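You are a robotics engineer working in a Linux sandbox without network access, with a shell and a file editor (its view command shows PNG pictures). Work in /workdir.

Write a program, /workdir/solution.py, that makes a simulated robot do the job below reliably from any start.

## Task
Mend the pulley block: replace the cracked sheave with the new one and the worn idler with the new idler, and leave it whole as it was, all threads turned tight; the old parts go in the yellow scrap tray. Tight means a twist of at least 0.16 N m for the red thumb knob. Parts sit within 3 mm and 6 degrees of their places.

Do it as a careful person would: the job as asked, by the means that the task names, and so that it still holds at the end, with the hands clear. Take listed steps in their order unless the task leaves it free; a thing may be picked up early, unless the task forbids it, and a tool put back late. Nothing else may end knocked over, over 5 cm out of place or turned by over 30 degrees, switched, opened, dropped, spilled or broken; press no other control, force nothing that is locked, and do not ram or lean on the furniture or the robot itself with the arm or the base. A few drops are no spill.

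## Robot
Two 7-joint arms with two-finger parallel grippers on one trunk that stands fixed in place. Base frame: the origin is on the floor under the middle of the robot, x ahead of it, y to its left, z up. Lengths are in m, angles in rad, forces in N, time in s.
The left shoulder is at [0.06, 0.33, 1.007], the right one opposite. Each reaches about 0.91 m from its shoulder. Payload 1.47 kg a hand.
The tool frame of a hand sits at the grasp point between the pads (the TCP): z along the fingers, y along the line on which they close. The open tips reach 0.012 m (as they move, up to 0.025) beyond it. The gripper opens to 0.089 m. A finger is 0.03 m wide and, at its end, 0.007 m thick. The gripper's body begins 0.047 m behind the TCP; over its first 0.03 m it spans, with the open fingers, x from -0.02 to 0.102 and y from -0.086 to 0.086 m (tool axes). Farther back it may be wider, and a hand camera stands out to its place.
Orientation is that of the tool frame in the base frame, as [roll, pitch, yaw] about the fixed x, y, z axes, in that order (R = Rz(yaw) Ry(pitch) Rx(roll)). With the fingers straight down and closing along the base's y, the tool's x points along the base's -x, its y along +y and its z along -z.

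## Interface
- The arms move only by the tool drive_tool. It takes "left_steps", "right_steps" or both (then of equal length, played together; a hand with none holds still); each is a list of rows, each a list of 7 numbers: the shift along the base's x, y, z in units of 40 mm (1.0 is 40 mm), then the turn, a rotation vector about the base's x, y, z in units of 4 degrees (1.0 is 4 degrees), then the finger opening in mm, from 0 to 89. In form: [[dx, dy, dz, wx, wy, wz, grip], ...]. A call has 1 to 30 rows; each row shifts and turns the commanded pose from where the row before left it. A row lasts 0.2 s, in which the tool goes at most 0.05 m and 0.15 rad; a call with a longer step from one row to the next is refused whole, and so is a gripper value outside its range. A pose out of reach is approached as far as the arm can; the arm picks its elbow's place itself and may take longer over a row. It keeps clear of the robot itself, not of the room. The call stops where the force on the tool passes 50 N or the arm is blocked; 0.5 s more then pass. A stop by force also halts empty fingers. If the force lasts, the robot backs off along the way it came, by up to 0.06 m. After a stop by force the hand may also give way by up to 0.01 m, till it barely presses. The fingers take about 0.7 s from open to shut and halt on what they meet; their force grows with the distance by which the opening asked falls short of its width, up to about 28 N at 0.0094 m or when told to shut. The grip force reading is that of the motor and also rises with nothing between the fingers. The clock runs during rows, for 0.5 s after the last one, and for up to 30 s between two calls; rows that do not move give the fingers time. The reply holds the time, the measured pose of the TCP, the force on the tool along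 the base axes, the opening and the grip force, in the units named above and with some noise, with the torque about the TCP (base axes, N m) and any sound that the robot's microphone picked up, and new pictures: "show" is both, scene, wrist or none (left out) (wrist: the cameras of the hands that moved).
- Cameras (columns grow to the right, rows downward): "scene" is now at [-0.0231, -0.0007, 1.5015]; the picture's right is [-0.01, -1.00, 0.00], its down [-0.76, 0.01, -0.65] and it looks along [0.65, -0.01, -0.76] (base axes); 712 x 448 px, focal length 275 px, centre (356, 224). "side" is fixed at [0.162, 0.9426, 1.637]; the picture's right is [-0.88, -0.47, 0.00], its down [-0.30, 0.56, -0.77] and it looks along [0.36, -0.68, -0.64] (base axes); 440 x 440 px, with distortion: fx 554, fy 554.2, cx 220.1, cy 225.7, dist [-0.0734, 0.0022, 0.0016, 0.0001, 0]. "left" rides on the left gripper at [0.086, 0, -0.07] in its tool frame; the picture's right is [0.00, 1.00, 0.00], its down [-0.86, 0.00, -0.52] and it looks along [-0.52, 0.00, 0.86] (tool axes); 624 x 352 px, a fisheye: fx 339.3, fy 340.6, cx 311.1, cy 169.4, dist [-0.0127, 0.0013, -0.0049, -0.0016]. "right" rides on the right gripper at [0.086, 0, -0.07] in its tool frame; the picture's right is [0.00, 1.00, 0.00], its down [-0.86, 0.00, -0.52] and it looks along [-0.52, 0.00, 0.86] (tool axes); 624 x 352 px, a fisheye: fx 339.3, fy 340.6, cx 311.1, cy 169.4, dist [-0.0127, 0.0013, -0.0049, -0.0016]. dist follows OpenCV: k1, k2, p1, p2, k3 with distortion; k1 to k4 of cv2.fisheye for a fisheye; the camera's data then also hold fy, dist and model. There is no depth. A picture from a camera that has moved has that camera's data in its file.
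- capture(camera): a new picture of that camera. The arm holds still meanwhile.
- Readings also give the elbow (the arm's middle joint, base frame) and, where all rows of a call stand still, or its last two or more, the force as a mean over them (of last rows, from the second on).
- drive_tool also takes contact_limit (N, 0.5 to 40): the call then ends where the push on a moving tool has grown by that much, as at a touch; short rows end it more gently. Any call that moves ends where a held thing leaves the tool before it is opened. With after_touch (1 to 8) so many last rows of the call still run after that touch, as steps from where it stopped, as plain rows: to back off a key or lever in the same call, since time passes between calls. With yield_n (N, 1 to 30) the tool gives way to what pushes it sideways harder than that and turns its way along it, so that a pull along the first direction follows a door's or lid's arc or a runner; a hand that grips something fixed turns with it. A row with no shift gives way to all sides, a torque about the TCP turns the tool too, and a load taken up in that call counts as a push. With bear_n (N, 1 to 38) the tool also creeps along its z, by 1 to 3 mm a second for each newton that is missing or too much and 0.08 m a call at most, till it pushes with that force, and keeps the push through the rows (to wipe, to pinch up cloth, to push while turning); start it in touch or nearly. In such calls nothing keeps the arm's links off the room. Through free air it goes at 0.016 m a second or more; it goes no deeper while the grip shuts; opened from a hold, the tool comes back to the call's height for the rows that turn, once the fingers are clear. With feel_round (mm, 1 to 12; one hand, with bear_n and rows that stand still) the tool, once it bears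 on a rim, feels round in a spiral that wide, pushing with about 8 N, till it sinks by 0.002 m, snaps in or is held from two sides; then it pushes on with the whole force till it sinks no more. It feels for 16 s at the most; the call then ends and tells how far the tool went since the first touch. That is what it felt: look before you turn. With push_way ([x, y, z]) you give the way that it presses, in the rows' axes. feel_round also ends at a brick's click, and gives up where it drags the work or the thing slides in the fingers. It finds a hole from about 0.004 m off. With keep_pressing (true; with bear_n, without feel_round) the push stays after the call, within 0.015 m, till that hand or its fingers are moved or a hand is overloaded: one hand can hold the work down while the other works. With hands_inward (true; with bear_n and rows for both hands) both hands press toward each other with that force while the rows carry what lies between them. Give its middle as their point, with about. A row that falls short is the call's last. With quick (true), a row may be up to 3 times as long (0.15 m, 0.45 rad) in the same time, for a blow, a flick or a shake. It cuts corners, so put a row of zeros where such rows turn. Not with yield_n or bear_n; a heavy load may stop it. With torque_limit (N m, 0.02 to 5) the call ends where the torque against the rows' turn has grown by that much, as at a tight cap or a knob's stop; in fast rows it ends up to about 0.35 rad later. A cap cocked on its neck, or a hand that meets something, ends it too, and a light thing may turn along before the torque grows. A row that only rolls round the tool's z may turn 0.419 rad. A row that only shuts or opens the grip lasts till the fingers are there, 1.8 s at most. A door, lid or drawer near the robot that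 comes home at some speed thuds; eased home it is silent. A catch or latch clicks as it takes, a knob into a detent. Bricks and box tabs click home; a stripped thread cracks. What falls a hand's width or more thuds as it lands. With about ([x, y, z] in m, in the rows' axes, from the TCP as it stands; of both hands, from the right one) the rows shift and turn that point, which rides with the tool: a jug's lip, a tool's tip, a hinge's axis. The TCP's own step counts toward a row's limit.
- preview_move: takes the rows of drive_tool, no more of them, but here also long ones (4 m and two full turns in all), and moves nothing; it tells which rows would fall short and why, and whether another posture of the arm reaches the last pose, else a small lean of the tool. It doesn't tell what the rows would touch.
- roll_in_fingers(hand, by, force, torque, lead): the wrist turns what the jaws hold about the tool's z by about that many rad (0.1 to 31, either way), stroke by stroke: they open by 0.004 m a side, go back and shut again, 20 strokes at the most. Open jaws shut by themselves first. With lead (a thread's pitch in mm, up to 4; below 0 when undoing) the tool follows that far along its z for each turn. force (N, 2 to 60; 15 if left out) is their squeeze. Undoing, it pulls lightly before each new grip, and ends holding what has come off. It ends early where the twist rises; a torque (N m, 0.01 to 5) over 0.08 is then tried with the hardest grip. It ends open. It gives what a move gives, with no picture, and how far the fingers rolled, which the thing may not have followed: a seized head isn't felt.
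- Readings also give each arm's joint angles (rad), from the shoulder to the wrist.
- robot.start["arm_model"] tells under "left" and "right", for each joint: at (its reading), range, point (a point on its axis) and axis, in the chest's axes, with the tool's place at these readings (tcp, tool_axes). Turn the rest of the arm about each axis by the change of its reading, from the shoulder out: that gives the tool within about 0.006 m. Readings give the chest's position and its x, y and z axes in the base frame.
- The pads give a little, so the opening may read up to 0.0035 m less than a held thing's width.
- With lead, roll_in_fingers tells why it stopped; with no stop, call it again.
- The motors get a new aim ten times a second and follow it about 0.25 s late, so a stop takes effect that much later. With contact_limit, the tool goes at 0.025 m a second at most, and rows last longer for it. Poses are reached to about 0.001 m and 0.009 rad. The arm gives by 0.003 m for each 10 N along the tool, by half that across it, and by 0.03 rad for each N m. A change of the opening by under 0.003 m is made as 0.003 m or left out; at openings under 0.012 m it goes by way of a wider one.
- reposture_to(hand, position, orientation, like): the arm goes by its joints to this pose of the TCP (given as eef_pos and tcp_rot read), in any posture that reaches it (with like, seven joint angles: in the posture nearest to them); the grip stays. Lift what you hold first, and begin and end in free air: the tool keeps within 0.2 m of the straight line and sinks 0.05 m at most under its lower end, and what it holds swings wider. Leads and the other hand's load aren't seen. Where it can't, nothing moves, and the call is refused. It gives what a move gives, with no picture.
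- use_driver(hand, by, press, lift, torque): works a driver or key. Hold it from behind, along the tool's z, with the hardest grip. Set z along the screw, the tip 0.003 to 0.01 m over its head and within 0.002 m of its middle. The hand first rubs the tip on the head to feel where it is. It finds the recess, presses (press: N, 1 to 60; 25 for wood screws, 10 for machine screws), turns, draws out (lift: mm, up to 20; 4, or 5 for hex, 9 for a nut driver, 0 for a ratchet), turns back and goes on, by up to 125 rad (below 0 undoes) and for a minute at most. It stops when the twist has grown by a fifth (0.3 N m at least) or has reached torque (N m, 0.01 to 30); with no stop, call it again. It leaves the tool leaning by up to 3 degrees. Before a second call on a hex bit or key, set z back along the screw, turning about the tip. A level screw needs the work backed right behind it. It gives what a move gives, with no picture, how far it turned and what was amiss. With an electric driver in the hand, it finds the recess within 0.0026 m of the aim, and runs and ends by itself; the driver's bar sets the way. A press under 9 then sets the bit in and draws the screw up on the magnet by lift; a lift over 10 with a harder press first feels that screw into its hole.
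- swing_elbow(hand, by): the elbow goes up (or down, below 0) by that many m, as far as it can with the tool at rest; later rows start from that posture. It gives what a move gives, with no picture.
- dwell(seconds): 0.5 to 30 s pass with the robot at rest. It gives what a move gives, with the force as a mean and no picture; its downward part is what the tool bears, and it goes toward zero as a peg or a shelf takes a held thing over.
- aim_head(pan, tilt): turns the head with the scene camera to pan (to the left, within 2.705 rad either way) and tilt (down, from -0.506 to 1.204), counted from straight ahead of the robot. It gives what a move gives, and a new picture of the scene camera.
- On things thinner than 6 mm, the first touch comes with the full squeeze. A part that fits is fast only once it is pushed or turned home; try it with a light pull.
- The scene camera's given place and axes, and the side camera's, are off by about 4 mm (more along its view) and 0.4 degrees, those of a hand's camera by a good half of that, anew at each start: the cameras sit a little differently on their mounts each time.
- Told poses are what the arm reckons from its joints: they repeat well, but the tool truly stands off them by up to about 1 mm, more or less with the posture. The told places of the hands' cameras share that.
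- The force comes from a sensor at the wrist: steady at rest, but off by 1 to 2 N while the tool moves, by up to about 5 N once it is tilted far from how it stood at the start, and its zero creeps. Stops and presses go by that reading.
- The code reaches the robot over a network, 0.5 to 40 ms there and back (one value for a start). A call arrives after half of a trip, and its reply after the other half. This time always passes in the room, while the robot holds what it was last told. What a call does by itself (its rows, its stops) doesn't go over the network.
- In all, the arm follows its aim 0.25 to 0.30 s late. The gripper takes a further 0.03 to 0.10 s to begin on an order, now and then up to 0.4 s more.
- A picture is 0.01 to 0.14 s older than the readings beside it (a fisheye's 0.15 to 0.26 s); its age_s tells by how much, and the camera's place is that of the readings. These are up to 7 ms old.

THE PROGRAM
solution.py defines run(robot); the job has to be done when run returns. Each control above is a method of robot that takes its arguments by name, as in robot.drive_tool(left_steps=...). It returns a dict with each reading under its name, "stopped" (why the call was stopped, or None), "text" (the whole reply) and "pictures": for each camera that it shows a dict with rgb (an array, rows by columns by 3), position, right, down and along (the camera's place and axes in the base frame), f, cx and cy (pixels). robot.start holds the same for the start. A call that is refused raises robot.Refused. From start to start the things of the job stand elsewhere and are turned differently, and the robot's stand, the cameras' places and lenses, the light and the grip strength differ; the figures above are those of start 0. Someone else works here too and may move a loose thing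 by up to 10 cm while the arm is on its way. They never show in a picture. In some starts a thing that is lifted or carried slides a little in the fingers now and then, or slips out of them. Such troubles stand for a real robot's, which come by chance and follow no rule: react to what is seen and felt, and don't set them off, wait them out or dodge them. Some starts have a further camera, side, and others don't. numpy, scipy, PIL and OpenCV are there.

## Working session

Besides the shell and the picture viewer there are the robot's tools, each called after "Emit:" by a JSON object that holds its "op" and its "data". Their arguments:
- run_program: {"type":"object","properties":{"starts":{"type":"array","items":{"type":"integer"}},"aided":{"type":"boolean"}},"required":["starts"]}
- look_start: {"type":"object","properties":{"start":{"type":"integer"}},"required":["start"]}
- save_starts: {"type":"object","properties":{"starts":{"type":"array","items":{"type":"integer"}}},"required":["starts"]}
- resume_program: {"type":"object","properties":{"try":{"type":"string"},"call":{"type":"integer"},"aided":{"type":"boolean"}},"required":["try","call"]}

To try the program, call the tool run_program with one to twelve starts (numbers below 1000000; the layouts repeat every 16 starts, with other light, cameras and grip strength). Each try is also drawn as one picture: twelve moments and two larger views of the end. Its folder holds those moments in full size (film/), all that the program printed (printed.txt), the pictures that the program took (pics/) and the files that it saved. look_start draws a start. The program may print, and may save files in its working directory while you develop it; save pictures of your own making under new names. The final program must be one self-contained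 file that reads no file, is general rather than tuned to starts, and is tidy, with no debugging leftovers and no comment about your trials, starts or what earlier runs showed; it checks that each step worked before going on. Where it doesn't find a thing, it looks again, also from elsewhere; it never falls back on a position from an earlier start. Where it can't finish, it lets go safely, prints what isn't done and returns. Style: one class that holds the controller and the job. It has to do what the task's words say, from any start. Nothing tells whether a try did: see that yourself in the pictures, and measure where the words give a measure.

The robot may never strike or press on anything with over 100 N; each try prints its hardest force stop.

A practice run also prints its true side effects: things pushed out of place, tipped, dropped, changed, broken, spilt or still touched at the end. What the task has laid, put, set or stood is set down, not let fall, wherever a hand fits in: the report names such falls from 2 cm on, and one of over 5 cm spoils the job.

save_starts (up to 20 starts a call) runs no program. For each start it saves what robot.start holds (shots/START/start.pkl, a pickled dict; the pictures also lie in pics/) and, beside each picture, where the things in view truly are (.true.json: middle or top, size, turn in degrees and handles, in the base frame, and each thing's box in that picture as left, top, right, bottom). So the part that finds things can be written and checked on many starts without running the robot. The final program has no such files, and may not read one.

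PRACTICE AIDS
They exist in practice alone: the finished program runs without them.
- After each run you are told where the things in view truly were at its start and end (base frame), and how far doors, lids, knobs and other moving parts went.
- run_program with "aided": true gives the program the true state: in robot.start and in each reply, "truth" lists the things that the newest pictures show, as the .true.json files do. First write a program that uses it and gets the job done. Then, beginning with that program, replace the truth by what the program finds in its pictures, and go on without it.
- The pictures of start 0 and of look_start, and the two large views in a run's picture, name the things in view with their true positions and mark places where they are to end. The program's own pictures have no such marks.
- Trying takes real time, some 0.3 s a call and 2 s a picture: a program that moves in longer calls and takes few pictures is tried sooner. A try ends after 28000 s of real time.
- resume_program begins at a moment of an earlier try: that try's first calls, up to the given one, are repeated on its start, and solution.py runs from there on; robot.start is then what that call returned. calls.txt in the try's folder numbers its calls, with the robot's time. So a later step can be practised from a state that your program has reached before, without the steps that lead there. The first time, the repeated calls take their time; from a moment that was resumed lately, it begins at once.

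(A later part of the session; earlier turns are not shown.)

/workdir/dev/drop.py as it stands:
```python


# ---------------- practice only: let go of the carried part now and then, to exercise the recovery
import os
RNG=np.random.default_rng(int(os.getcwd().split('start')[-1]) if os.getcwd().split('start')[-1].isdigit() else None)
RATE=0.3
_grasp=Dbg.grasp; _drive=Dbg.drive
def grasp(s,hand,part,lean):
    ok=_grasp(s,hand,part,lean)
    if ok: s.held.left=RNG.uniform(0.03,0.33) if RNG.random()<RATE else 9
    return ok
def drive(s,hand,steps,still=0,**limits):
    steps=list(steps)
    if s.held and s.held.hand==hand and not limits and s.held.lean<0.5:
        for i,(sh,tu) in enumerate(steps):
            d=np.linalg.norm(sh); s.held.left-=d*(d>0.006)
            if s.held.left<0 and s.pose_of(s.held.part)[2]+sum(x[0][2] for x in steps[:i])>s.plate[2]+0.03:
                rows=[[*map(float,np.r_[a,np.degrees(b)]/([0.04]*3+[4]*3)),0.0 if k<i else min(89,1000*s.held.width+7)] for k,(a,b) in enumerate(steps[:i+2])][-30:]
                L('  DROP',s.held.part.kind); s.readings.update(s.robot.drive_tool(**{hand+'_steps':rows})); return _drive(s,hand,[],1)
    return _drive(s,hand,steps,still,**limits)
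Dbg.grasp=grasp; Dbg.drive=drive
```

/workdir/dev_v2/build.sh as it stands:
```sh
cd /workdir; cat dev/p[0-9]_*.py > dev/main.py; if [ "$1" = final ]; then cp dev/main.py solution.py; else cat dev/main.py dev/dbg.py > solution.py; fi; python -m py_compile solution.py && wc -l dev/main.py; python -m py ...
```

```bash
cd /workdir && cat dev/p5_look.py dev/p6_hand.py
```

```text
    # ------------------------------------------------------------------ looking

    def look(self, camera):
        picture = self.robot.capture(camera=camera)['pictures'][camera]
        return self.make_view(picture, camera if camera in self.HANDS else None)

    def overviews(self):
        """Pictures of the whole bench with the arms out of the way, from one side after another."""
        for hand in self.HANDS:
            self.rest(hand)
        yield self.look('scene')
        for pan in (0.0, 0.5, -0.5):
            self.readings.update(self.robot.aim_head(pan=pan, tilt=0.85))
            yield self.look('scene')

    def survey(self):
        """Find the block, the board, the tray and the new wheels, and list the parts."""
        found = {}
        for view in self.overviews():
            plate = self.find_block(view)
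            if plate is None:
                continue
            board = self.find_board(view, plate)
            self.plate = self.adjust([view], 'plate', np.r_[plate[:2], board[2], plate[3:]], [0.02, 0.02, 0, 0, 0, 0.1], (5.0, 2.0))
            self.board = board
            for kind in ('tray', 'new sheave', 'new idler'):
                found[kind] = self.bench_spots(view, kind)[:1] or found.get(kind)
            if all(found.values()):
                break
        if not found.get('tray'):
            raise Unfinished('the pulley block or the scrap tray is not to be seen')
        for kind, side in (('knob', 1), ('knob', -1), ('bar', 0), ('spacer', 1), ('spacer', -1), ('old sheave', 1),
                           ('old idler', -1), ('new sheave', 1), ('new idler', -1), ('tray', 0)):
            loose = kind in found
            pose = (found[kind] or [self.board])[0] if loose else self.plate
            self.parts.append(SimpleNamespace(kind=kind, side=side, where='loose' if loose else 'pin', pose=pose.copy(),
                                              sure=not loose, raised=0.0, spot=0j, done=kind == 'tray'))
        self.tray = self.parts[-1]

    def bench_spots(self, view, kind):
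        """Where an overview shows something like this, places on the board first."""
        spots = self.candidates(view, kind, self.board, 0.5)
        if kind == 'tray':
            spots = [self.scan([view], kind, spot, 0.04, 0.004, np.arange(-5, 5) * np.pi / 20) for spot in spots]
        return sorted(spots, key=lambda spot: max(self.gap('board', self.board, spot), 0))

    def calibrate(self, hand, first):
        """Measure the block from several sides, and with it the hand's camera."""
        views = []
        for turn, above, side in ((-2.5, 0.07, 0), (-1.3, -0.015, 1), (0.0, 0.03, 0), (1.3, -0.015, -1), (2.5, 0.0, 0)):
            place = self.within_reach(hand, self.on_plate(side, 0), self.travel_height() + above)
            self.travel(hand, place, self.middle_yaw[hand] + turn * self.wrist_sign[hand], above=above)
            views.append(self.look(hand))
            if first and len(views) == 1:
                self.meet_block(hand, views[0])
        slack = [0.005, 0.005, 0.0002 if first else 0.0007, 0, 0, 0.03]
        plate = self.adjust(views, 'plate', self.plate, slack, (10.0, 6.0, 3.0), calibrate=True)
        plate = self.adjust(views, 'block', np.r_[plate[:2], self.plate[2], plate[3:]], slack, (3.0, 2.0, 1.5), True)
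        if np.median([self.agreement(view, 'plate', plate[None]) for view in views]) < 0.45:
            raise Unfinished(f'the {hand} camera cannot make out the block')
        self.plate = np.r_[plate[:2], self.plate[2], plate[3:]]

    def meet_block(self, hand, view):
        """Correct the overview's places by a near look, and their height by touching the cover bar."""
        rough = self.plate
        plate = self.scan([view], 'plate', rough, 0.027, 0.003, np.arange(-2, 3) * 0.025, np.arange(-4, 5) * 0.005)
        self.plate = self.adjust([view], 'plate', plate, [0.01, 0.01, 0.01, 0, 0, 0.05], (5.0, 3.0, 1.5))
        if self.agreement(view, 'plate', self.plate[None])[0] < 0.4:
            raise Unfinished('the block is not where the overview showed it')
        bar_top = self.SEATS['bar'] + self.KINDS['bar'][2] + self.finger_reach(0)
        self.set_jaws(hand, 0.0)
        self.go(hand, self.plate[:3] + [0, 0, bar_top + 0.018])
        if not self.lower(hand, 0.036):
            raise Unfinished('the cover bar cannot be felt')
        self.plate[2] = self.position(hand)[2] - bar_top
        self.rise(hand, self.travel_height())
        self.set_jaws(hand, 0.089)
        for pose in (self.board, *(part.pose for part in self.parts)):
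            pose[:3] += (self.plate - rough)[:3]

    def follow_plate(self, view):
        """Measure the plate anew, as it may have shifted. Tells by how much."""
        plate = self.adjust([view], 'plate', self.plate, [0.001, 0.001, 0, 0, 0, 0.01], (5.0, 3.0, 1.5))
        score = self.agreement(view, 'plate', plate[None])[0]
        if score < 0.55:
            guesses = [self.plate] + (self.candidates(view, 'plate', self.plate, 0.12, 2) if score < 0.3 else [])
            other, other_score = max((self.pinpoint(view, 'plate', guess, 0.012, 0.08) for guess in guesses),
                                     key=lambda fit: fit[1])
            if other_score > score + 0.1:
                plate, score = other, other_score
        if score < 0.3:
            return 0.0
        plate[5] = self.plate[5] + self.wrap(plate[5] - self.plate[5], np.pi)
        old, self.plate = self.plate, plate
        return np.linalg.norm((plate - old)[:2])

    def has_support(self, part, pose):
        """Whether something can lie level there: above the board only on the plate, below it only off its edge."""
        height = pose[2] - self.plate[2]
        if height > 0.007:
            return self.gap('plate', self.plate, pose) < 0.002
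        return height > -0.007 or self.gap('board', self.board, pose) > self.KINDS[part.kind][0] - 0.012

    def could_be(self, view, part, pose):
        """Whether what the picture shows at a pose can be this part: in full view, of its colour, and no other."""
        kind = part.kind
        if self.edges(view, kind, pose[None])[3].mean() < (0.55 if kind == 'tray' else 0.75):
            return False
        top = self.top_of(kind, pose)[0]
        for other, other_pose in self.obstacles(but=part):
            if other == kind or other[:3] == kind[:3] == 'old':
                other_top = self.top_of(other, other_pose)[0]
                behind = view.place + (top - view.place) * (other_top - view.place)[2] / (top - view.place)[2]
                if np.linalg.norm(behind - other_top) < 0.014:
                    return False
        return self.has_its_colour(view, kind, pose)

    def locate(self, view, part, radius=0.13):
        """The pose of a loose part as a hand's camera shows it, or None."""
        kind = part.kind

        def fits():
            yield self.pinpoint(view, kind, part.pose, 0.004, 0.63 if kind == 'knob' else 0.05)
            near_misses = []
            for level in (0, self.KINDS['plate'][2], -self.BOARD_THICKNESS)[:1 if kind == 'tray' else 3]:
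                for spot in self.candidates(view, kind, np.r_[part.pose[:2], self.plate[2] + level], radius, 4):
                    pose, score = self.pinpoint(view, kind, spot, 0.002, 0.05)
                    if self.has_support(part, pose):
                        yield pose, score
                    if kind != 'tray' and self.could_be(view, part, pose):
                        near_misses.append((pose, score))
            for pose, _ in sorted(near_misses, key=lambda fit: -fit[1])[:3]:
                pose, score = self.free_fit([view], kind, pose)
                yield pose, score - 0.07
            if self.lies(kind):
                for spot in self.candidates(view, kind, np.r_[part.pose[:2], self.plate[2]], radius, 4, fallen=True):
                    pose, score = self.toppled_fit([view], kind, spot)
                    yield pose, score - 0.07

        best, best_score = None, 0.45
        for pose, score in fits():
            if score > best_score and self.could_be(view, part, pose):
                best, best_score = pose, score
                if score > (0.52 if kind == 'tray' or self.toppled(part) else 0.68):
                    break
        if best is not None and kind in self.PERIODS and not best[3:5].any():
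            best[5] = part.pose[5] + self.wrap(best[5] - part.pose[5], self.PERIODS[kind])
        return best

    def note(self, part, pose):
        """Record where a loose part lies. Tells whether that is clearly not where it was thought to be."""
        axes = Rotation.from_euler('xyz', [part.pose[3:], pose[3:]]).apply([0, 0, 1])
        change, part.pose = pose - part.pose, pose
        turned = abs(change[5]) * self.KINDS[part.kind][1] * (part.kind in self.PERIODS and not self.toppled(part))
        moved = max(np.linalg.norm(change[:3]), 0.5 * turned, 0.03 * np.linalg.norm(axes[1] - axes[0])) > 0.008
        part.sure &= not moved
        return moved

    def follow_parts(self, view, but):
        """Update the loose parts that a picture shows to have moved. Tells whether there were any."""
        moved = False
        for part in self.parts:
            if part is not but and part.where == 'loose' and part.kind != 'tray':
                near = np.linalg.norm(part.pose[:2] - view.place[:2]) < 0.22
                if near and self.edges(view, part.kind, part.pose[None])[3].mean() > 0.75:
                    pose = self.locate(view, part)
                    if pose is not None and np.linalg.norm((pose - part.pose)[:2]) > 0.018:
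                        moved |= self.note(part, pose)
        return moved

    def examine(self, part, view):
        """Add a look from the other side, which shows how high a loose part lies and how it is tilted."""
        hand = view.hand
        yaw = self.yaw(hand) - np.copysign(2.4, self.yaw(hand) - self.middle_yaw[hand])
        self.travel(hand, self.within_reach(hand, part.pose, self.travel_height()), yaw)
        views = [view, self.look(hand)]
        pose, score = self.free_fit(views, part.kind, part.pose)
        if self.lies(part.kind) and score < 0.75:
            fallen = self.toppled_fit(views, part.kind, np.r_[self.pose_of(part)[:2], self.plate[2]])
            pose, score = max((pose, score), fallen, key=lambda fit: fit[1])
        part.sure = True
        if score < 0.4:
            return
        part.pose = pose
        if abs(self.tilt(part)) < 0.003 / self.KINDS[part.kind][1]:
            levels = self.plate[2] + np.array([0, self.KINDS['plate'][2], -self.BOARD_THICKNESS, pose[2] - self.plate[2]])
            level = levels[abs(levels - pose[2]) < 0.004][0]
            part.pose = self.adjust(views, part.kind, np.r_[pose[:2], level, 0, 0, pose[5]],
                                    [0.003, 0.003, 0, 0, 0, 0.1 * (part.kind in self.PERIODS)])

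    def search(self, part, hand):
        """Look for a missing thing: from higher up and other sides, then all over the board. Gives the view."""
        def places():
            yield part.pose
            if self.KINDS[part.kind][3]:
                yield from self.bench_spots(next(self.overviews()), part.kind)[:3]
            for along, across in product((0.0, 0.15, -0.15, 0.3, -0.3), (-0.1, 0.05)):
                shift = complex(across, along) * np.exp(1j * self.board[5])
                yield self.board + [shift.real, shift.imag, 0, 0, 0, 0]

        for index, place in enumerate(places()):
            hand = self.nearest_hand(place) if index else hand
            part.pose, part.sure = np.r_[place[:2], self.plate[2], 0, 0, part.pose[5]], False
            for turn in (0.0, 1.6, -1.6)[:3 if index == 0 else 2 if index < 4 else 1]:
                over = self.within_reach(hand, place, self.travel_height() + 0.04)
                self.jaws[hand] = 0.089
                self.travel(hand, over, self.middle_yaw[hand] + turn, above=0.04)
                view = self.look(hand)
                pose = self.locate(view, part, 0.16)
                if pose is not None:
                    part.pose = pose
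                    return view
        raise Unfinished(f'the {part.kind} is not to be found')

    def refit_held(self, view, changes, margin):
        """Take the change of the held part's pose that the picture likes best, if it is better by a margin."""
        held = self.held
        guess = self.pose_of(held.part)
        scores = self.agreement(view, held.part.kind, guess + np.r_[np.zeros((1, 6)), changes])
        if scores.max() > max(scores[0] + margin, 0.35):
            change = changes[scores.argmax() - 1]
            held.offset = held.offset + change[:3] @ view.tool
            held.turn += change[5]

    def measure_grip(self, view):
        """Measure where along the pads the gripped part lies while it still rests."""
        kind = self.held.part.kind
        across = np.arange(-6, 7) * 0.00025 if kind == 'knob' else [0.0]
        turns = {'knob': np.arange(-10, 11) * 0.04, 'bar': np.arange(-20, 21) * 0.002}.get(kind, [0.0])
        grid = np.array(list(product(np.arange(-20, 21) * 0.00025, across, turns)))
        shifts = (grid[:, 0] + 1j * grid[:, 1]) * np.exp(1j * self.yaw(view.hand))
        self.refit_held(view, np.c_[shifts.real, shifts.imag, np.zeros((len(grid), 3)), grid[:, 2]], 0.0)

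    def measure_slide(self, view):
        """Measure how far the lifted part has slid down between the fingers."""
        drops = np.arange(-0.005, self.KINDS[self.held.part.kind][2], 0.0005)
        self.refit_held(view, np.outer(drops, [0, 0, -1, 0, 0, 0]), 0.15)

    # ------------------------------------------------------------------ taking and putting

    def grip_place(self, part, yaw, lean):
        return self.pose_of(part)[:3] - self.attitude(yaw, lean) @ self.grip_offset(part, lean)

    def grasp(self, hand, part, lean):
        """Shut the fingers on a part. Tells whether it is between them."""
        pose, opening, free_force, free_twist = self.pose_of(part), self.jaws[hand], self.force(hand), self.twist(hand)
        self.set_jaws(hand, 0.0)
        if abs(self.width(hand) + 0.001 - 2 * self.KINDS[part.kind][0]) > 0.004:
            self.set_jaws(hand, opening)
            return False
        offset = (pose[:3] - self.position(hand)) @ self.rotation(hand)
        self.held = SimpleNamespace(hand=hand, part=part, lean=lean, width=self.width(hand), offset=offset * [1, 0, 1],
                                    turn=pose[5] - self.yaw(hand), free_force=free_force, free_twist=free_twist)
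        part.where = 'hand'
        return True

    def ungrip(self, where):
        """Open the fingers where they are."""
        hand, part = self.held.hand, self.held.part
        part.pose = self.pose_of(part)
        part.where, self.held = where, None
        self.set_jaws(hand, self.opening_for(part) - 0.002)

    def release(self, where):
        """Let go of the part and go up."""
        hand, self.held.part.sure = self.held.hand, True
        self.ungrip(where)
        self.rise(hand, self.travel_height())

    def pick(self, part, goal):
        """Take a part off its pin or the board. Tells whether it can go straight to its goal."""
        for _ in range(10):
            on_pin = part.where == 'pin'
            if not on_pin and not part.sure:
                self.examine(part, self.search(part, self.nearest_hand(part.pose)))
            plan = self.plan_pick(part, goal)
            if plan is None:
                self.shove(part)
                continue
            hand = plan.hand
            self.jaws[hand] = plan.opening
            self.travel(hand, self.grip_place(part, plan.yaw, plan.lean), plan.yaw, plan.lean)
            view = self.look(hand)
            if self.follow_parts(view, but=part) or (on_pin and self.follow_plate(view) > 0.008):
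                continue
            if (on_pin or self.approach(part, plan, view)) and self.close_in(part, plan):
                if not on_pin:
                    self.measure_grip(self.look(hand))
                self.lift_off(hand, part)
                return plan.direct
            if on_pin and not part.sure:
                part.where, part.pose = 'loose', self.pose_of(part)
            part.sure = False
        raise Unfinished(f'the {part.kind} cannot be gripped')

    def approach(self, part, plan, view):
        """Go down to just over a loose part. Tells whether it lies where the plan has it."""
        for near in (False, True):
            pose = self.locate(self.look(plan.hand) if near else view, part)
            if pose is None or self.note(part, pose):
                return False
            if part.kind in self.PERIODS:
                yaws = self.yaws_for(plan.hand, part, part.pose)
                plan.yaw = yaws[np.argmin(abs(yaws - plan.yaw))]
            if not near:
                self.go(plan.hand, self.over(part, plan, 0.012), plan.yaw, plan.lean, still=2)
        return True

    def over(self, part, plan, clearance):
        """The TCP's place with the open fingers just over a part."""
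        height = self.KINDS[part.kind][2] + self.extra_height(part)
        return self.grip_place(part, plan.yaw, plan.lean) + [0, 0, height + clearance]

    def shove(self, part):
        """Push a hemmed-in part towards open board with the shut fingers."""
        plan = self.plan_shove(part)
        hand = plan.hand
        self.jaws[hand] = 0.0
        self.travel(hand, plan.start, plan.yaw, plan.lean)
        if not self.lower(hand, self.position(hand)[2] - plan.start[2], step=0.005):
            self.shift(hand, plan.shift, 0.005, contact_limit=7.0)
            self.shift(hand, -0.003 * plan.shift / np.linalg.norm(plan.shift))
        part.pose[:2] += (self.position(hand) - plan.start)[:2]
        part.sure = False
        self.rise(hand, self.travel_height())

    def close_in(self, part, plan):
        """Feel the way down round a part and grip it."""
        hand = plan.hand
        place = self.grip_place(part, plan.yaw, plan.lean)
        above = self.over(part, plan, 0.006 if part.sure else 0.05)
        self.go(hand, above, plan.yaw, plan.lean)
        self.centre(hand, above, 0.0008)
        if self.lower(hand, self.position(hand)[2] - place[2], 4.0, 0.004):
            if self.position(hand)[2] > place[2] + 0.004:
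                return False
            self.shift(hand, [0, 0, 0.001])
        return self.grasp(hand, part, plan.lean)

    def lift_off(self, hand, part):
        """Lift the held part, with care while it is on its pin."""
        for _ in range(5):
            pose = self.pose_of(part)
            rest = self.plate[2] + self.PIN_TOP + 0.004 - pose[2]
            if rest < 0.001 or not self.over_pin(pose) or not self.shift(hand, [0, 0, rest], 0.005, contact_limit=6.0):
                return self.rise(hand, self.travel_height())
            self.shift(hand, [0, 0, -0.002], still=2)
            self.give_way(hand)
        raise Unfinished(f'the {part.kind} is stuck on its pin')

    def over_pin(self, pose):
        return min(np.linalg.norm((pose - self.on_plate(side, 0))[:2]) for side in (1, 0, -1)) < 0.008

    def give_way(self, hand):
        """Move a little the way the held part is being pushed sideways."""
        self.shift(hand, [*np.clip(0.00025 * self.side_push(), -0.001, 0.001), 0])

    def carry_place(self, pose, yaw):
        """Where the TCP has to be for the held part to be at a pose."""
        return pose[:3] - self.attitude(yaw, self.held.lean) @ self.held.offset

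    def carry(self, pose, yaw):
        """Carry the held part over a pose and look at it there."""
        hand = self.held.hand
        if self.held.lean > 0.5:
            self.travel(hand, pose, yaw)
        self.travel(hand, self.carry_place(pose, yaw), yaw, self.held.lean)
        view = self.look(hand)
        self.measure_slide(view)
        return view

    def set_down(self, pose, yaw, where, trusting):
        """Lower the held part till it rests at a pose, and let go. Tells whether the way was free."""
        hand, part = self.held.hand, self.held.part
        place = self.carry_place(pose, yaw)
        allowed = 0.005 + self.extra_height(part) + self.KINDS[part.kind][2] * trusting
        self.go(hand, place + [0, 0, 0.034], yaw, self.held.lean)
        touched = self.lower(hand, 0.026, step=0.005) or self.lower(hand, 0.016)
        if not touched or self.position(hand)[2] - place[2] > allowed:
            return False
        level = not self.tilt(part)
        self.release(where)
        part.pose[2], part.sure = pose[2], level
        if self.lean(hand) > 0.5:
            self.go(hand, lean=0.0)
        return True

    def park(self, part):
        """Put the held part on a free bit of the board; a toppled one is tipped towards upright on the way."""
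        held, shunned = self.held, []
        if self.toppled(part) and held.lean < 0.5:
            held.lean += 1.3 - held.lean if abs(self.tilt(part)) > 2 else 0.8
            down = np.array([-np.sin(held.lean), 0, np.cos(held.lean)])
            held.offset = held.offset - [0, 0, self.KINDS[part.kind][2] / 2] + 0.017 * down
        for _ in range(6):
            cost, pose, yaw = self.best_delivery(held.hand, part, held.lean, held.turn, 'board', shunned)
            if not np.isfinite(cost):
                break
            if self.follow_parts(self.carry(pose, yaw), but=part):
                continue
            if self.set_down(pose, yaw, 'loose', trusting=len(shunned) > 0):
                return
            shunned.append((part.kind, pose))
        raise Unfinished(f'the {part.kind} cannot be put down')

    def scrap(self, part):
        """Lay the held old wheel in the tray, or on the board if the tray has to be looked for."""
        for attempt in range(5):
            cost, pose, yaw = self.best_delivery(self.held.hand, part, self.held.lean, self.held.turn, 'tray')
            if not np.isfinite(cost):
                break
            spot = self.own_axes(self.tray.pose, pose)
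            tray = self.locate(self.carry(pose, yaw), self.tray)
            if tray is None:
                self.tray.sure = False
                break
            if not self.note(self.tray, tray) and self.set_down(self.in_tray(spot), yaw, 'tray', trusting=attempt > 1):
                part.spot = self.own_axes(self.tray.pose, part.pose)
                return
        self.park(part)
```

```bash
cd /workdir && cat dev/p7_fit.py dev/p8_job.py dev/dbg.py; cat dev/brief.sh
```

```text
    # ------------------------------------------------------------------ pins and threads

    def fit(self, part):
        """Put the held part on its pin; if it won't go, park it for a new grip."""
        hand, failures = self.held.hand, 0
        for _ in range(5):
            cost, seat, yaw = self.best_delivery(hand, part, self.held.lean, self.held.turn, 'pin')
            if failures == 2 or not np.isfinite(cost):
                break
            if part.kind == 'knob':
                yaw = self.middle_yaw[hand] + self.STROKE / 2
            if self.follow_plate(self.carry(seat, yaw)) > 0.004:
                continue
            if part.kind == 'knob' and self.start_knob(part, yaw):
                return self.screw_down(part)
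            if part.kind != 'knob' and self.thread_on(part, yaw):
                return self.release('pin')
            failures += 1
        self.park(part)

    def pin_top(self, part, yaw):
        """Bring the held part just over its pin. Gives the TCP's place at which it would touch the pin's top."""
        top = self.carry_place(np.r_[self.seat(part)[:2], self.plate[2] + self.PIN_TOP], yaw)
        self.go(self.held.hand, top + [0, 0, 0.016], yaw, self.held.lean, tolerance=0.001)
        self.held.free_force = self.force(self.held.hand)
        self.lower(self.held.hand, 0.011, step=0.004)
        return top

    def probe(self, hand, rim, offset, depth, limit=3.0):
        """Feel down beside a place, by x + iy. Gives how far below it the hand got."""
        self.shift(hand, [0, 0, max(rim[2] + 0.003 - self.position(hand)[2], 0.001)])
        self.centre(hand, rim + [offset.real, offset.imag, 0])
        self.lower(hand, self.position(hand)[2] - rim[2] + depth, limit)
        return rim[2] - self.position(hand)[2]

    @staticmethod
    def round_about(yaw):
        """Offsets as x + iy, in ever wider rings."""
        ring = 0.0012 * np.exp(1j * (yaw + np.array([0, 3, 1, 4, 2, 5]) * np.pi / 3))
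        return np.r_[ring, 1.8j * ring, 2.7 * ring]

    def thread_on(self, part, yaw):
        """Lower the held part down its pin, trying round about wherever it catches. Tells whether it is seated."""
        hand = self.held.hand
        if part.kind == 'bar':
            yaw += self.wrap(self.plate[5] - self.held.turn - yaw, np.pi)
        axis = self.pin_top(part, yaw)
        self.centre(hand, axis)
        for _ in range(10):
            rest = self.pose_of(part)[2] - self.seat(part)[2]
            if rest < 0.008 or not self.lower(hand, rest - 0.004, 6.0, 0.004):
                self.lower(hand, 0.01, 5.0)
            sunk = rest - (self.pose_of(part)[2] - self.seat(part)[2])
            if rest - sunk < 0.003:
                return True
            rim = np.r_[axis[:2], self.position(hand)[2]]
            on_top = rim[2] > axis[2] - 0.003
            if on_top or sunk < 0.002:
                offsets = self.round_about(yaw)[:18 if on_top else 12]
                if not any(self.probe(hand, rim, offset, 0.005, 5.0) > 0.002 for offset in offsets):
                    break
                axis[:2] = self.position(hand)[:2]
        self.lift_off(hand, part)
        return False

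    def start_knob(self, knob, yaw):
        """Feel for the stud with the held knob and start it on the thread. Tells whether that worked."""
        hand = self.held.hand
        rim = self.pin_top(knob, yaw)
        below = self.probe(hand, rim, 0.004j * np.exp(1j * yaw), 0.009)
        if below > 0.007:
            return False
        rim[2] -= below
        for offset in np.r_[0, self.round_about(yaw)]:
            if self.probe(hand, rim, offset, 0.009) > 0.002:
                self.shift(hand, [0, 0, -0.002], still=1)
                self.roll(hand, -self.STROKE, self.pose_of(knob), -self.STROKE_LEAD)
                self.shift(hand, [0, 0, 0.0015])
                if self.holds_on_thread(hand):
                    return True
                self.rise(hand, rim[2] + 0.006)
                self.go(hand, yaw=yaw)
        return False

    def holds_on_thread(self, hand):
        """Pull lightly at the held knob. Tells whether the thread keeps it."""
        self.shift(hand, [0, 0, 0.0035], still=2)
        return self.force(hand)[2] < self.held.free_force[2] - 1.8

    def knob_stance(self, knob, yaw):
        """The yaw next to the given one with a lobe facing a jaw, and the TCP's place for gripping so."""
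        yaw += self.wrap(knob.pose[5] + np.pi / 2 - yaw, np.pi / 5)
        lobe = 0.001 * np.sign(np.cos(5 * (yaw + np.pi / 2 - knob.pose[5])))
        place = self.grip_place(knob, yaw, 0.0) + lobe * self.attitude(yaw)[:, 1]
        return yaw, place + [0, 0, knob.raised]

    def regrip_knob(self, hand, knob, direction):
        """With open fingers, wind the wrist back and grip the knob for a stroke in that direction."""
        yaw, place = self.knob_stance(knob, self.free_yaw(hand) - direction * self.STROKE / 2)
        self.go(hand, place, yaw, 0.0, tolerance=0.001)
        self.centre(hand, place, 0.0006)
        if not self.grasp(hand, knob, 0.0):
            raise Unfinished('a knob is not on its stud')
        self.held.offset = (self.seat(knob)[:3] + [0, 0, knob.raised] - self.position(hand)) @ self.rotation(hand)

    def over_knob(self, hand, knob, yaw):
        """Look at a knob on its stud and put the open fingers round it. Tells whether it is there."""
        self.jaws[hand] = self.opening_for(knob)
        for _ in range(3):
            self.travel(hand, self.seat(knob), yaw)
            view = self.look(hand)
            if self.follow_plate(view) < 0.008:
                break
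        pose, score = self.pinpoint(view, 'knob', self.seat(knob) + [0, 0, knob.raised, 0, 0, 0], 0.004, 0.63)
        if score < 0.4:
            return False
        knob.pose = pose
        yaw, place = self.knob_stance(knob, yaw)
        self.go(hand, place + [0, 0, 0.024], yaw, 0.0)
        return not self.lower(hand, 0.023, 4.0, 0.005)

    def unscrew(self, knob):
        """Turn a knob off its stud and put it on the board."""
        hand = self.nearest_hand(self.seat(knob))
        if not self.over_knob(hand, knob, self.middle_yaw[hand] - self.STROKE / 2):
            knob.where, knob.pose, knob.sure = 'loose', self.pose_of(knob), False
            return
        for _ in range(20):
            self.regrip_knob(hand, knob, 1)
            self.roll(hand, self.STROKE, self.seat(knob), self.STROKE_LEAD)
            knob.raised = min(knob.raised + self.STROKE_LEAD, 0.007)
            if not self.holds_on_thread(hand):
                self.lift_off(hand, knob)
                return self.park(knob)
            self.ungrip('pin')
        raise Unfinished('a knob does not come off')

    def screw_down(self, knob):
        """Run the started knob down its thread and tighten it; one that binds early is not sure to be on straight."""
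        hand = self.held.hand
        knob.raised = 0.0065
        for _ in range(20):
            self.ungrip('pin')
            self.regrip_knob(hand, knob, -1)
            start = self.yaw(hand)
            bound = self.roll(hand, -self.STROKE, self.seat(knob), -self.STROKE_LEAD, torque_limit=0.12)
            knob.raised = max(knob.raised + self.STROKE_LEAD * (self.yaw(hand) - start) / self.STROKE, 0.0)
            if bound and self.tighten(knob):
                self.release('pin')
                knob.sure = knob.raised < 0.003
                return
        raise Unfinished('a knob does not get tight')

    def tighten(self, knob):
        """Turn the held knob on in small steps, feeling its twist at rest. Tells whether it is tight."""
        hand = self.held.hand
        for step in range(14):
            self.roll(hand, -0.06, self.seat(knob), still=2)
            twist = self.twist(hand) - self.held.free_twist
            if twist > self.TIGHT:
                return True
            if step >= 2 and twist < 0.06:
                break
        return False

    # ------------------------------------------------------------------ the job

    def transfer(self, part, goal):
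        """Bring a part to the board, the tray or its pin, whatever happens on the way."""
        setbacks = 0
        for _ in range(12):
            try:
                self.attempt(part, goal)
            except Slipped:
                self.recover(part, goal)
            except Unfinished:
                setbacks += 1
                if setbacks == 3:
                    raise
                self.let_go()
                part.sure = False
            on_board = part.where == 'loose' and abs(part.pose[2] - self.plate[2]) < 0.002 and not self.tilt(part)
            if part.sure and (on_board if goal == 'board' else part.where == goal):
                return
        raise Unfinished(f'the {part.kind} does not get to the {goal}')

    def attempt(self, part, goal):
        """Take a part one step nearer to its goal."""
        if goal == 'tray' and not self.tray.sure:
            self.search(self.tray, self.nearest_hand(self.tray.pose))
            self.tray.sure = True
        if part.kind == 'knob' and part.where == 'pin':
            self.unscrew(part)
        elif not self.pick(part, goal):
            self.park(part)
        elif goal == 'tray':
            self.scrap(part)
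        else:
            self.fit(part)

    def recover(self, part, goal):
        """Find a part that has slipped out of the fingers; over its pin, it is first felt for there."""
        hand = self.held.hand
        self.ungrip('loose')
        self.rise(hand, self.travel_height())
        part.sure, part.raised = False, 0.007
        if np.linalg.norm((part.pose - self.seat(part))[:2]) < 0.008:
            part.where = 'pin'
            return
        self.examine(part, self.search(part, hand))
        if goal == 'tray' and self.gap('tray', self.tray.pose, self.pose_of(part)) < -self.KINDS[part.kind][0]:
            part.where, part.spot = 'tray', self.own_axes(self.tray.pose, self.pose_of(part))

    def tell_wheels_apart(self, hand):
        """See which pin carries the large wheel."""
        self.travel(hand, self.plate, self.middle_yaw[hand])
        view = self.look(hand)
        self.follow_plate(view)
        wheels = [part for part in self.parts if part.kind.endswith(('sheave', 'idler'))]
        scores = [sum(self.pinpoint(view, part.kind, self.on_plate(way * part.side, self.SEATS['sheave']))[1]
                      for part in wheels if part.where == 'pin') for way in (1, -1)]
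        if scores[1] > scores[0]:
            for part in wheels:
                part.side = -part.side

    def named(self, *kinds):
        return [part for kind in kinds for part in self.parts if part.kind == kind]

    def mend(self):
        self.survey()
        main = self.nearest_hand(self.plate)
        self.calibrate(main, first=True)
        self.calibrate(self.HANDS[main == self.HANDS[0]], first=False)
        for part in self.named('new sheave', 'new idler'):
            self.examine(part, self.search(part, self.nearest_hand(part.pose)))
        for part in self.named('knob', 'bar'):
            self.transfer(part, 'board')
        self.tell_wheels_apart(self.busy)
        for part in self.named('spacer'):
            self.transfer(part, 'board')
        for part in self.named('old idler', 'old sheave'):
            self.transfer(part, 'tray')
            part.done = True
        for part in self.named('new idler', 'new sheave', 'spacer', 'bar', 'knob'):
            self.transfer(part, 'pin')
            part.done = True

    def let_go(self):
        """Put down what is in hand: on its pin if it is there, else on a free bit of the board or right where it is."""
        if not self.held:
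            return
        hand, part = self.held.hand, self.held.part
        pose = self.pose_of(part)
        on_pin = self.over_pin(pose) and pose[2] < self.plate[2] + self.PIN_TOP - 0.002
        try:
            if not on_pin:
                with suppress(Unfinished, self.robot.Refused):
                    self.rise(hand, self.travel_height())
                    return self.park(part)
            self.lower(hand, self.pose_of(part)[2] - self.plate[2] + 0.02, step=0.004)
        except Slipped:
            pass
        self.release('pin' if on_pin else 'loose')

    def work(self):
        try:
            self.mend()
            print('The pulley block is mended.')
        except (Unfinished, self.robot.Refused) as reason:
            left = [part.kind for part in self.parts if not part.done] or ['everything']
            print(f'Stopped: {reason}. Not done: {", ".join(left)}.')
            self.let_go()
        for hand in self.HANDS:
            self.rest(hand)


def run(robot):
    PulleyMender(robot).work()


# ---------------- development logging (not part of the final program)
import pickle, traceback, functools
np.set_printoptions(precision=1, suppress=True, linewidth=200)
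TN={'knob':'red thumb knob','spacer':'brass spacer','bar':'cover bar','tray':'yellow scrap tray','old sheave':'cracked sheave','old idler':'worn idler','plate':'pulley bracket'}
LOG=open('log.txt','w',buffering=1)
def L(*a): print(*a,file=LOG)
class Spy:
    def __init__(s,r): s.r=r; s.start=r.start; s.Refused=r.Refused; s.n=0; s.truth=r.start.get('truth')
    def __getattr__(s,name):
        def f(**k):
            rep=getattr(s.r,name)(**k); s.n+=1
            if rep.get('truth'): s.truth=rep['truth']
            if name=='drive_tool':
                h='left' if 'left_steps' in k else 'right'; rows=np.array(k[h+'_steps']); t=rows.sum(0)
                ex=' | '.join(l for l in rep['text'].split('\n') if not l.startswith(('left_','right_','time','chest','head','left joints','right joints')))
                L(f"    #{s.n} t{rep['time']:.0f} {h[0]} n{len(rows)} d{t[:3]*40} w{t[5]*4:.0f} g{rows[-1,6]:.0f}",*[f'{a[:3]}={b}' for a,b in k.items() if 'steps' not in a],'->',np.array(rep[h+'_eef_pos'])*1e3,'F',np.array(rep[h+'_force']),'Tz',rep[h+'_ft_torque'][2],'W%.1f'%(rep[h+'_grip_width']*1e3),'J',np.array(rep[h+'_joint angles'])[[0,1,2,6]],ex[:110])
            return rep
        return f
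class Dbg(PulleyMender):
    def look(s,cam):
        rep=s.robot.capture(camera=cam); pic=rep['pictures'][cam]
        d={k:v for k,v in s.readings.items() if k not in('pictures','arm_model')}; d['truth']=rep.get('truth')
        d['pic']={k:v for k,v in pic.items() if k!='rgb'}; d['png']=cv2.imencode('.png',pic['rgb'])[1]
        d['state']={k:v for k,v in vars(s).items() if k not in('robot','readings')}; d['stack']=[f.name for f in traceback.extract_stack()[-5:-1] if f.name!='w']
        pickle.dump(d,open(f'snap_{s.robot.n:04d}.pkl','wb')); L(f'    #{s.robot.n} look',cam,d['stack'][-1])
        return s.make_view(pic,cam if cam in s.HANDS else None)
    def err(s,kind,pose):
        ts=[t for t in s.robot.truth or [] if t['name']==TN.get(kind,kind)]
        if pose is None: return 'None'
        if not ts: return f'{kind} at {pose[:3]*1e3} rpy{np.degrees(pose[3:])}'
        t=min(ts,key=lambda t:np.linalg.norm(np.array(t['centre'])-pose[:3]))
        return f"{kind} at {pose[:3]*1e3} rpy{np.degrees(pose[3:])} ERR {(pose[:3]-np.r_[t['centre'][:2],t['foot_top_z'][0]])*1e3} tyaw {t['yaw']+90} tilt {t['tilt']}"
def wrap(name,after=None,before=True):
    g=getattr(PulleyMender,name)
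    def w(s,*a,**k):
        args=[getattr(x,'kind',None) or (x if isinstance(x,(str,bool)) else '') for x in a]
        if before: L(('== ' if name=='transfer' else '  ')+name,*args,f"t{s.readings['time']:.0f}")
        try: r=g(s,*a,**k)
        except Exception as e: L('  !!',name,repr(e)); raise
        if after: L('  >',name,after(s,r,*a))
        return r
    setattr(Dbg,name,w)
for n in 'transfer pick park scrap fit unscrew screw_down recover search lift_off release shove'.split(): wrap(n)
wrap('survey',lambda s,r:[s.err('plate',s.plate),]+[s.err(p.kind,p.pose) for p in s.parts[-3:]])
wrap('calibrate',lambda s,r,h:(s.err('plate',s.plate),s.lens[h]*1e3))
wrap('meet_block',lambda s,r,*a:s.err('plate',s.plate))
wrap('follow_plate',lambda s,r,v:s.err('plate',s.plate)+' score %.2f'%s.agreement(v,'plate',s.plate[None])[0],False)
wrap('examine',lambda s,r,p,v:s.err(p.kind,p.pose)+f' sure {p.sure}',False)
wrap('probe',lambda s,r,h,t,o,*d:f'off {o*1e3:.1f} miss {(s.position(h)-t)[:2]*1e3} sunk {r and round(r*1e3,1)} F {s.force(h)}',False)
wrap('tighten',lambda s,r,k:f'{r} Tz {s.twist(s.held.hand)} zero {s.held.free_twist} raised {k.raised*1e3:.1f}',False)
wrap('unfold',lambda s,r,h,y:np.round(s.joints(h),2).tolist())
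wrap('locate',lambda s,r,v,p,*a:p.kind+' None' if r is None else s.err(p.kind,r)+' score %.2f'%s.agreement(v,p.kind,r[None])[0],False)
for n in ('measure_grip','measure_slide'): wrap(n,lambda s,r,v:s.err(s.held.part.kind,s.pose_of(s.held.part))+' score %.2f'%s.agreement(v,s.held.part.kind,s.pose_of(s.held.part)[None])[0]+f' off {s.held.offset*1e3}',False)
wrap('plan_pick',lambda s,r,*a:r and f'{r.hand} lean {r.lean} yaw {np.degrees(r.yaw):.0f} open {r.opening} cost {r.cost:.2f} direct {r.direct}',False)
wrap('plan_shove',lambda s,r,*a:vars(r),False)
wrap('carry',lambda s,r,p,y:f'{(p-s.plate)[:2]*1e3} turn {np.degrees(p[5]):.0f} yaw {np.degrees(y):.0f} lean {s.held.lean}',False)
for n in 'thread_on start_knob holds_on_thread set_down close_in'.split(): wrap(n,lambda s,r,*a:r,False)
def run(robot):
    m=Dbg(Spy(robot))
    try: m.work()
    except Exception: L(traceback.format_exc()); print(traceback.format_exc()[-600:])
    L('END t',m.readings['time'])
# brief.sh RUNDIR : one line per transfer with its events
awk '/^== /{printf "\n%s %s %s %s %s:",$3,$4,$5,$6,$7} /!! (pick|park|fit|scrap|unscrew|transfer)/{printf " !%s:%s",$2,substr($3,1,7)} /^  search/{printf " search"} /^  DROP/{printf " DROP"} /^  shove/{printf " shove"} /^  park/{printf " park"} /^  unfold/{printf " unf"} /> probe/{printf "."} /> (thread_on|start_knob|set_down|close_in|tighten) False/{printf " %s-F",$2} /^END/{printf "\n%s\n",$0}' runs/$1/log.txt
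```

```bash
cd /workdir && sh dev/build.sh && cat dev/main.py dev/dbg.py dev/drop.py > solution.py && python -m py_compile solution.py && cp -r dev dev_v3
```

```text
1501 dev/main.py
```

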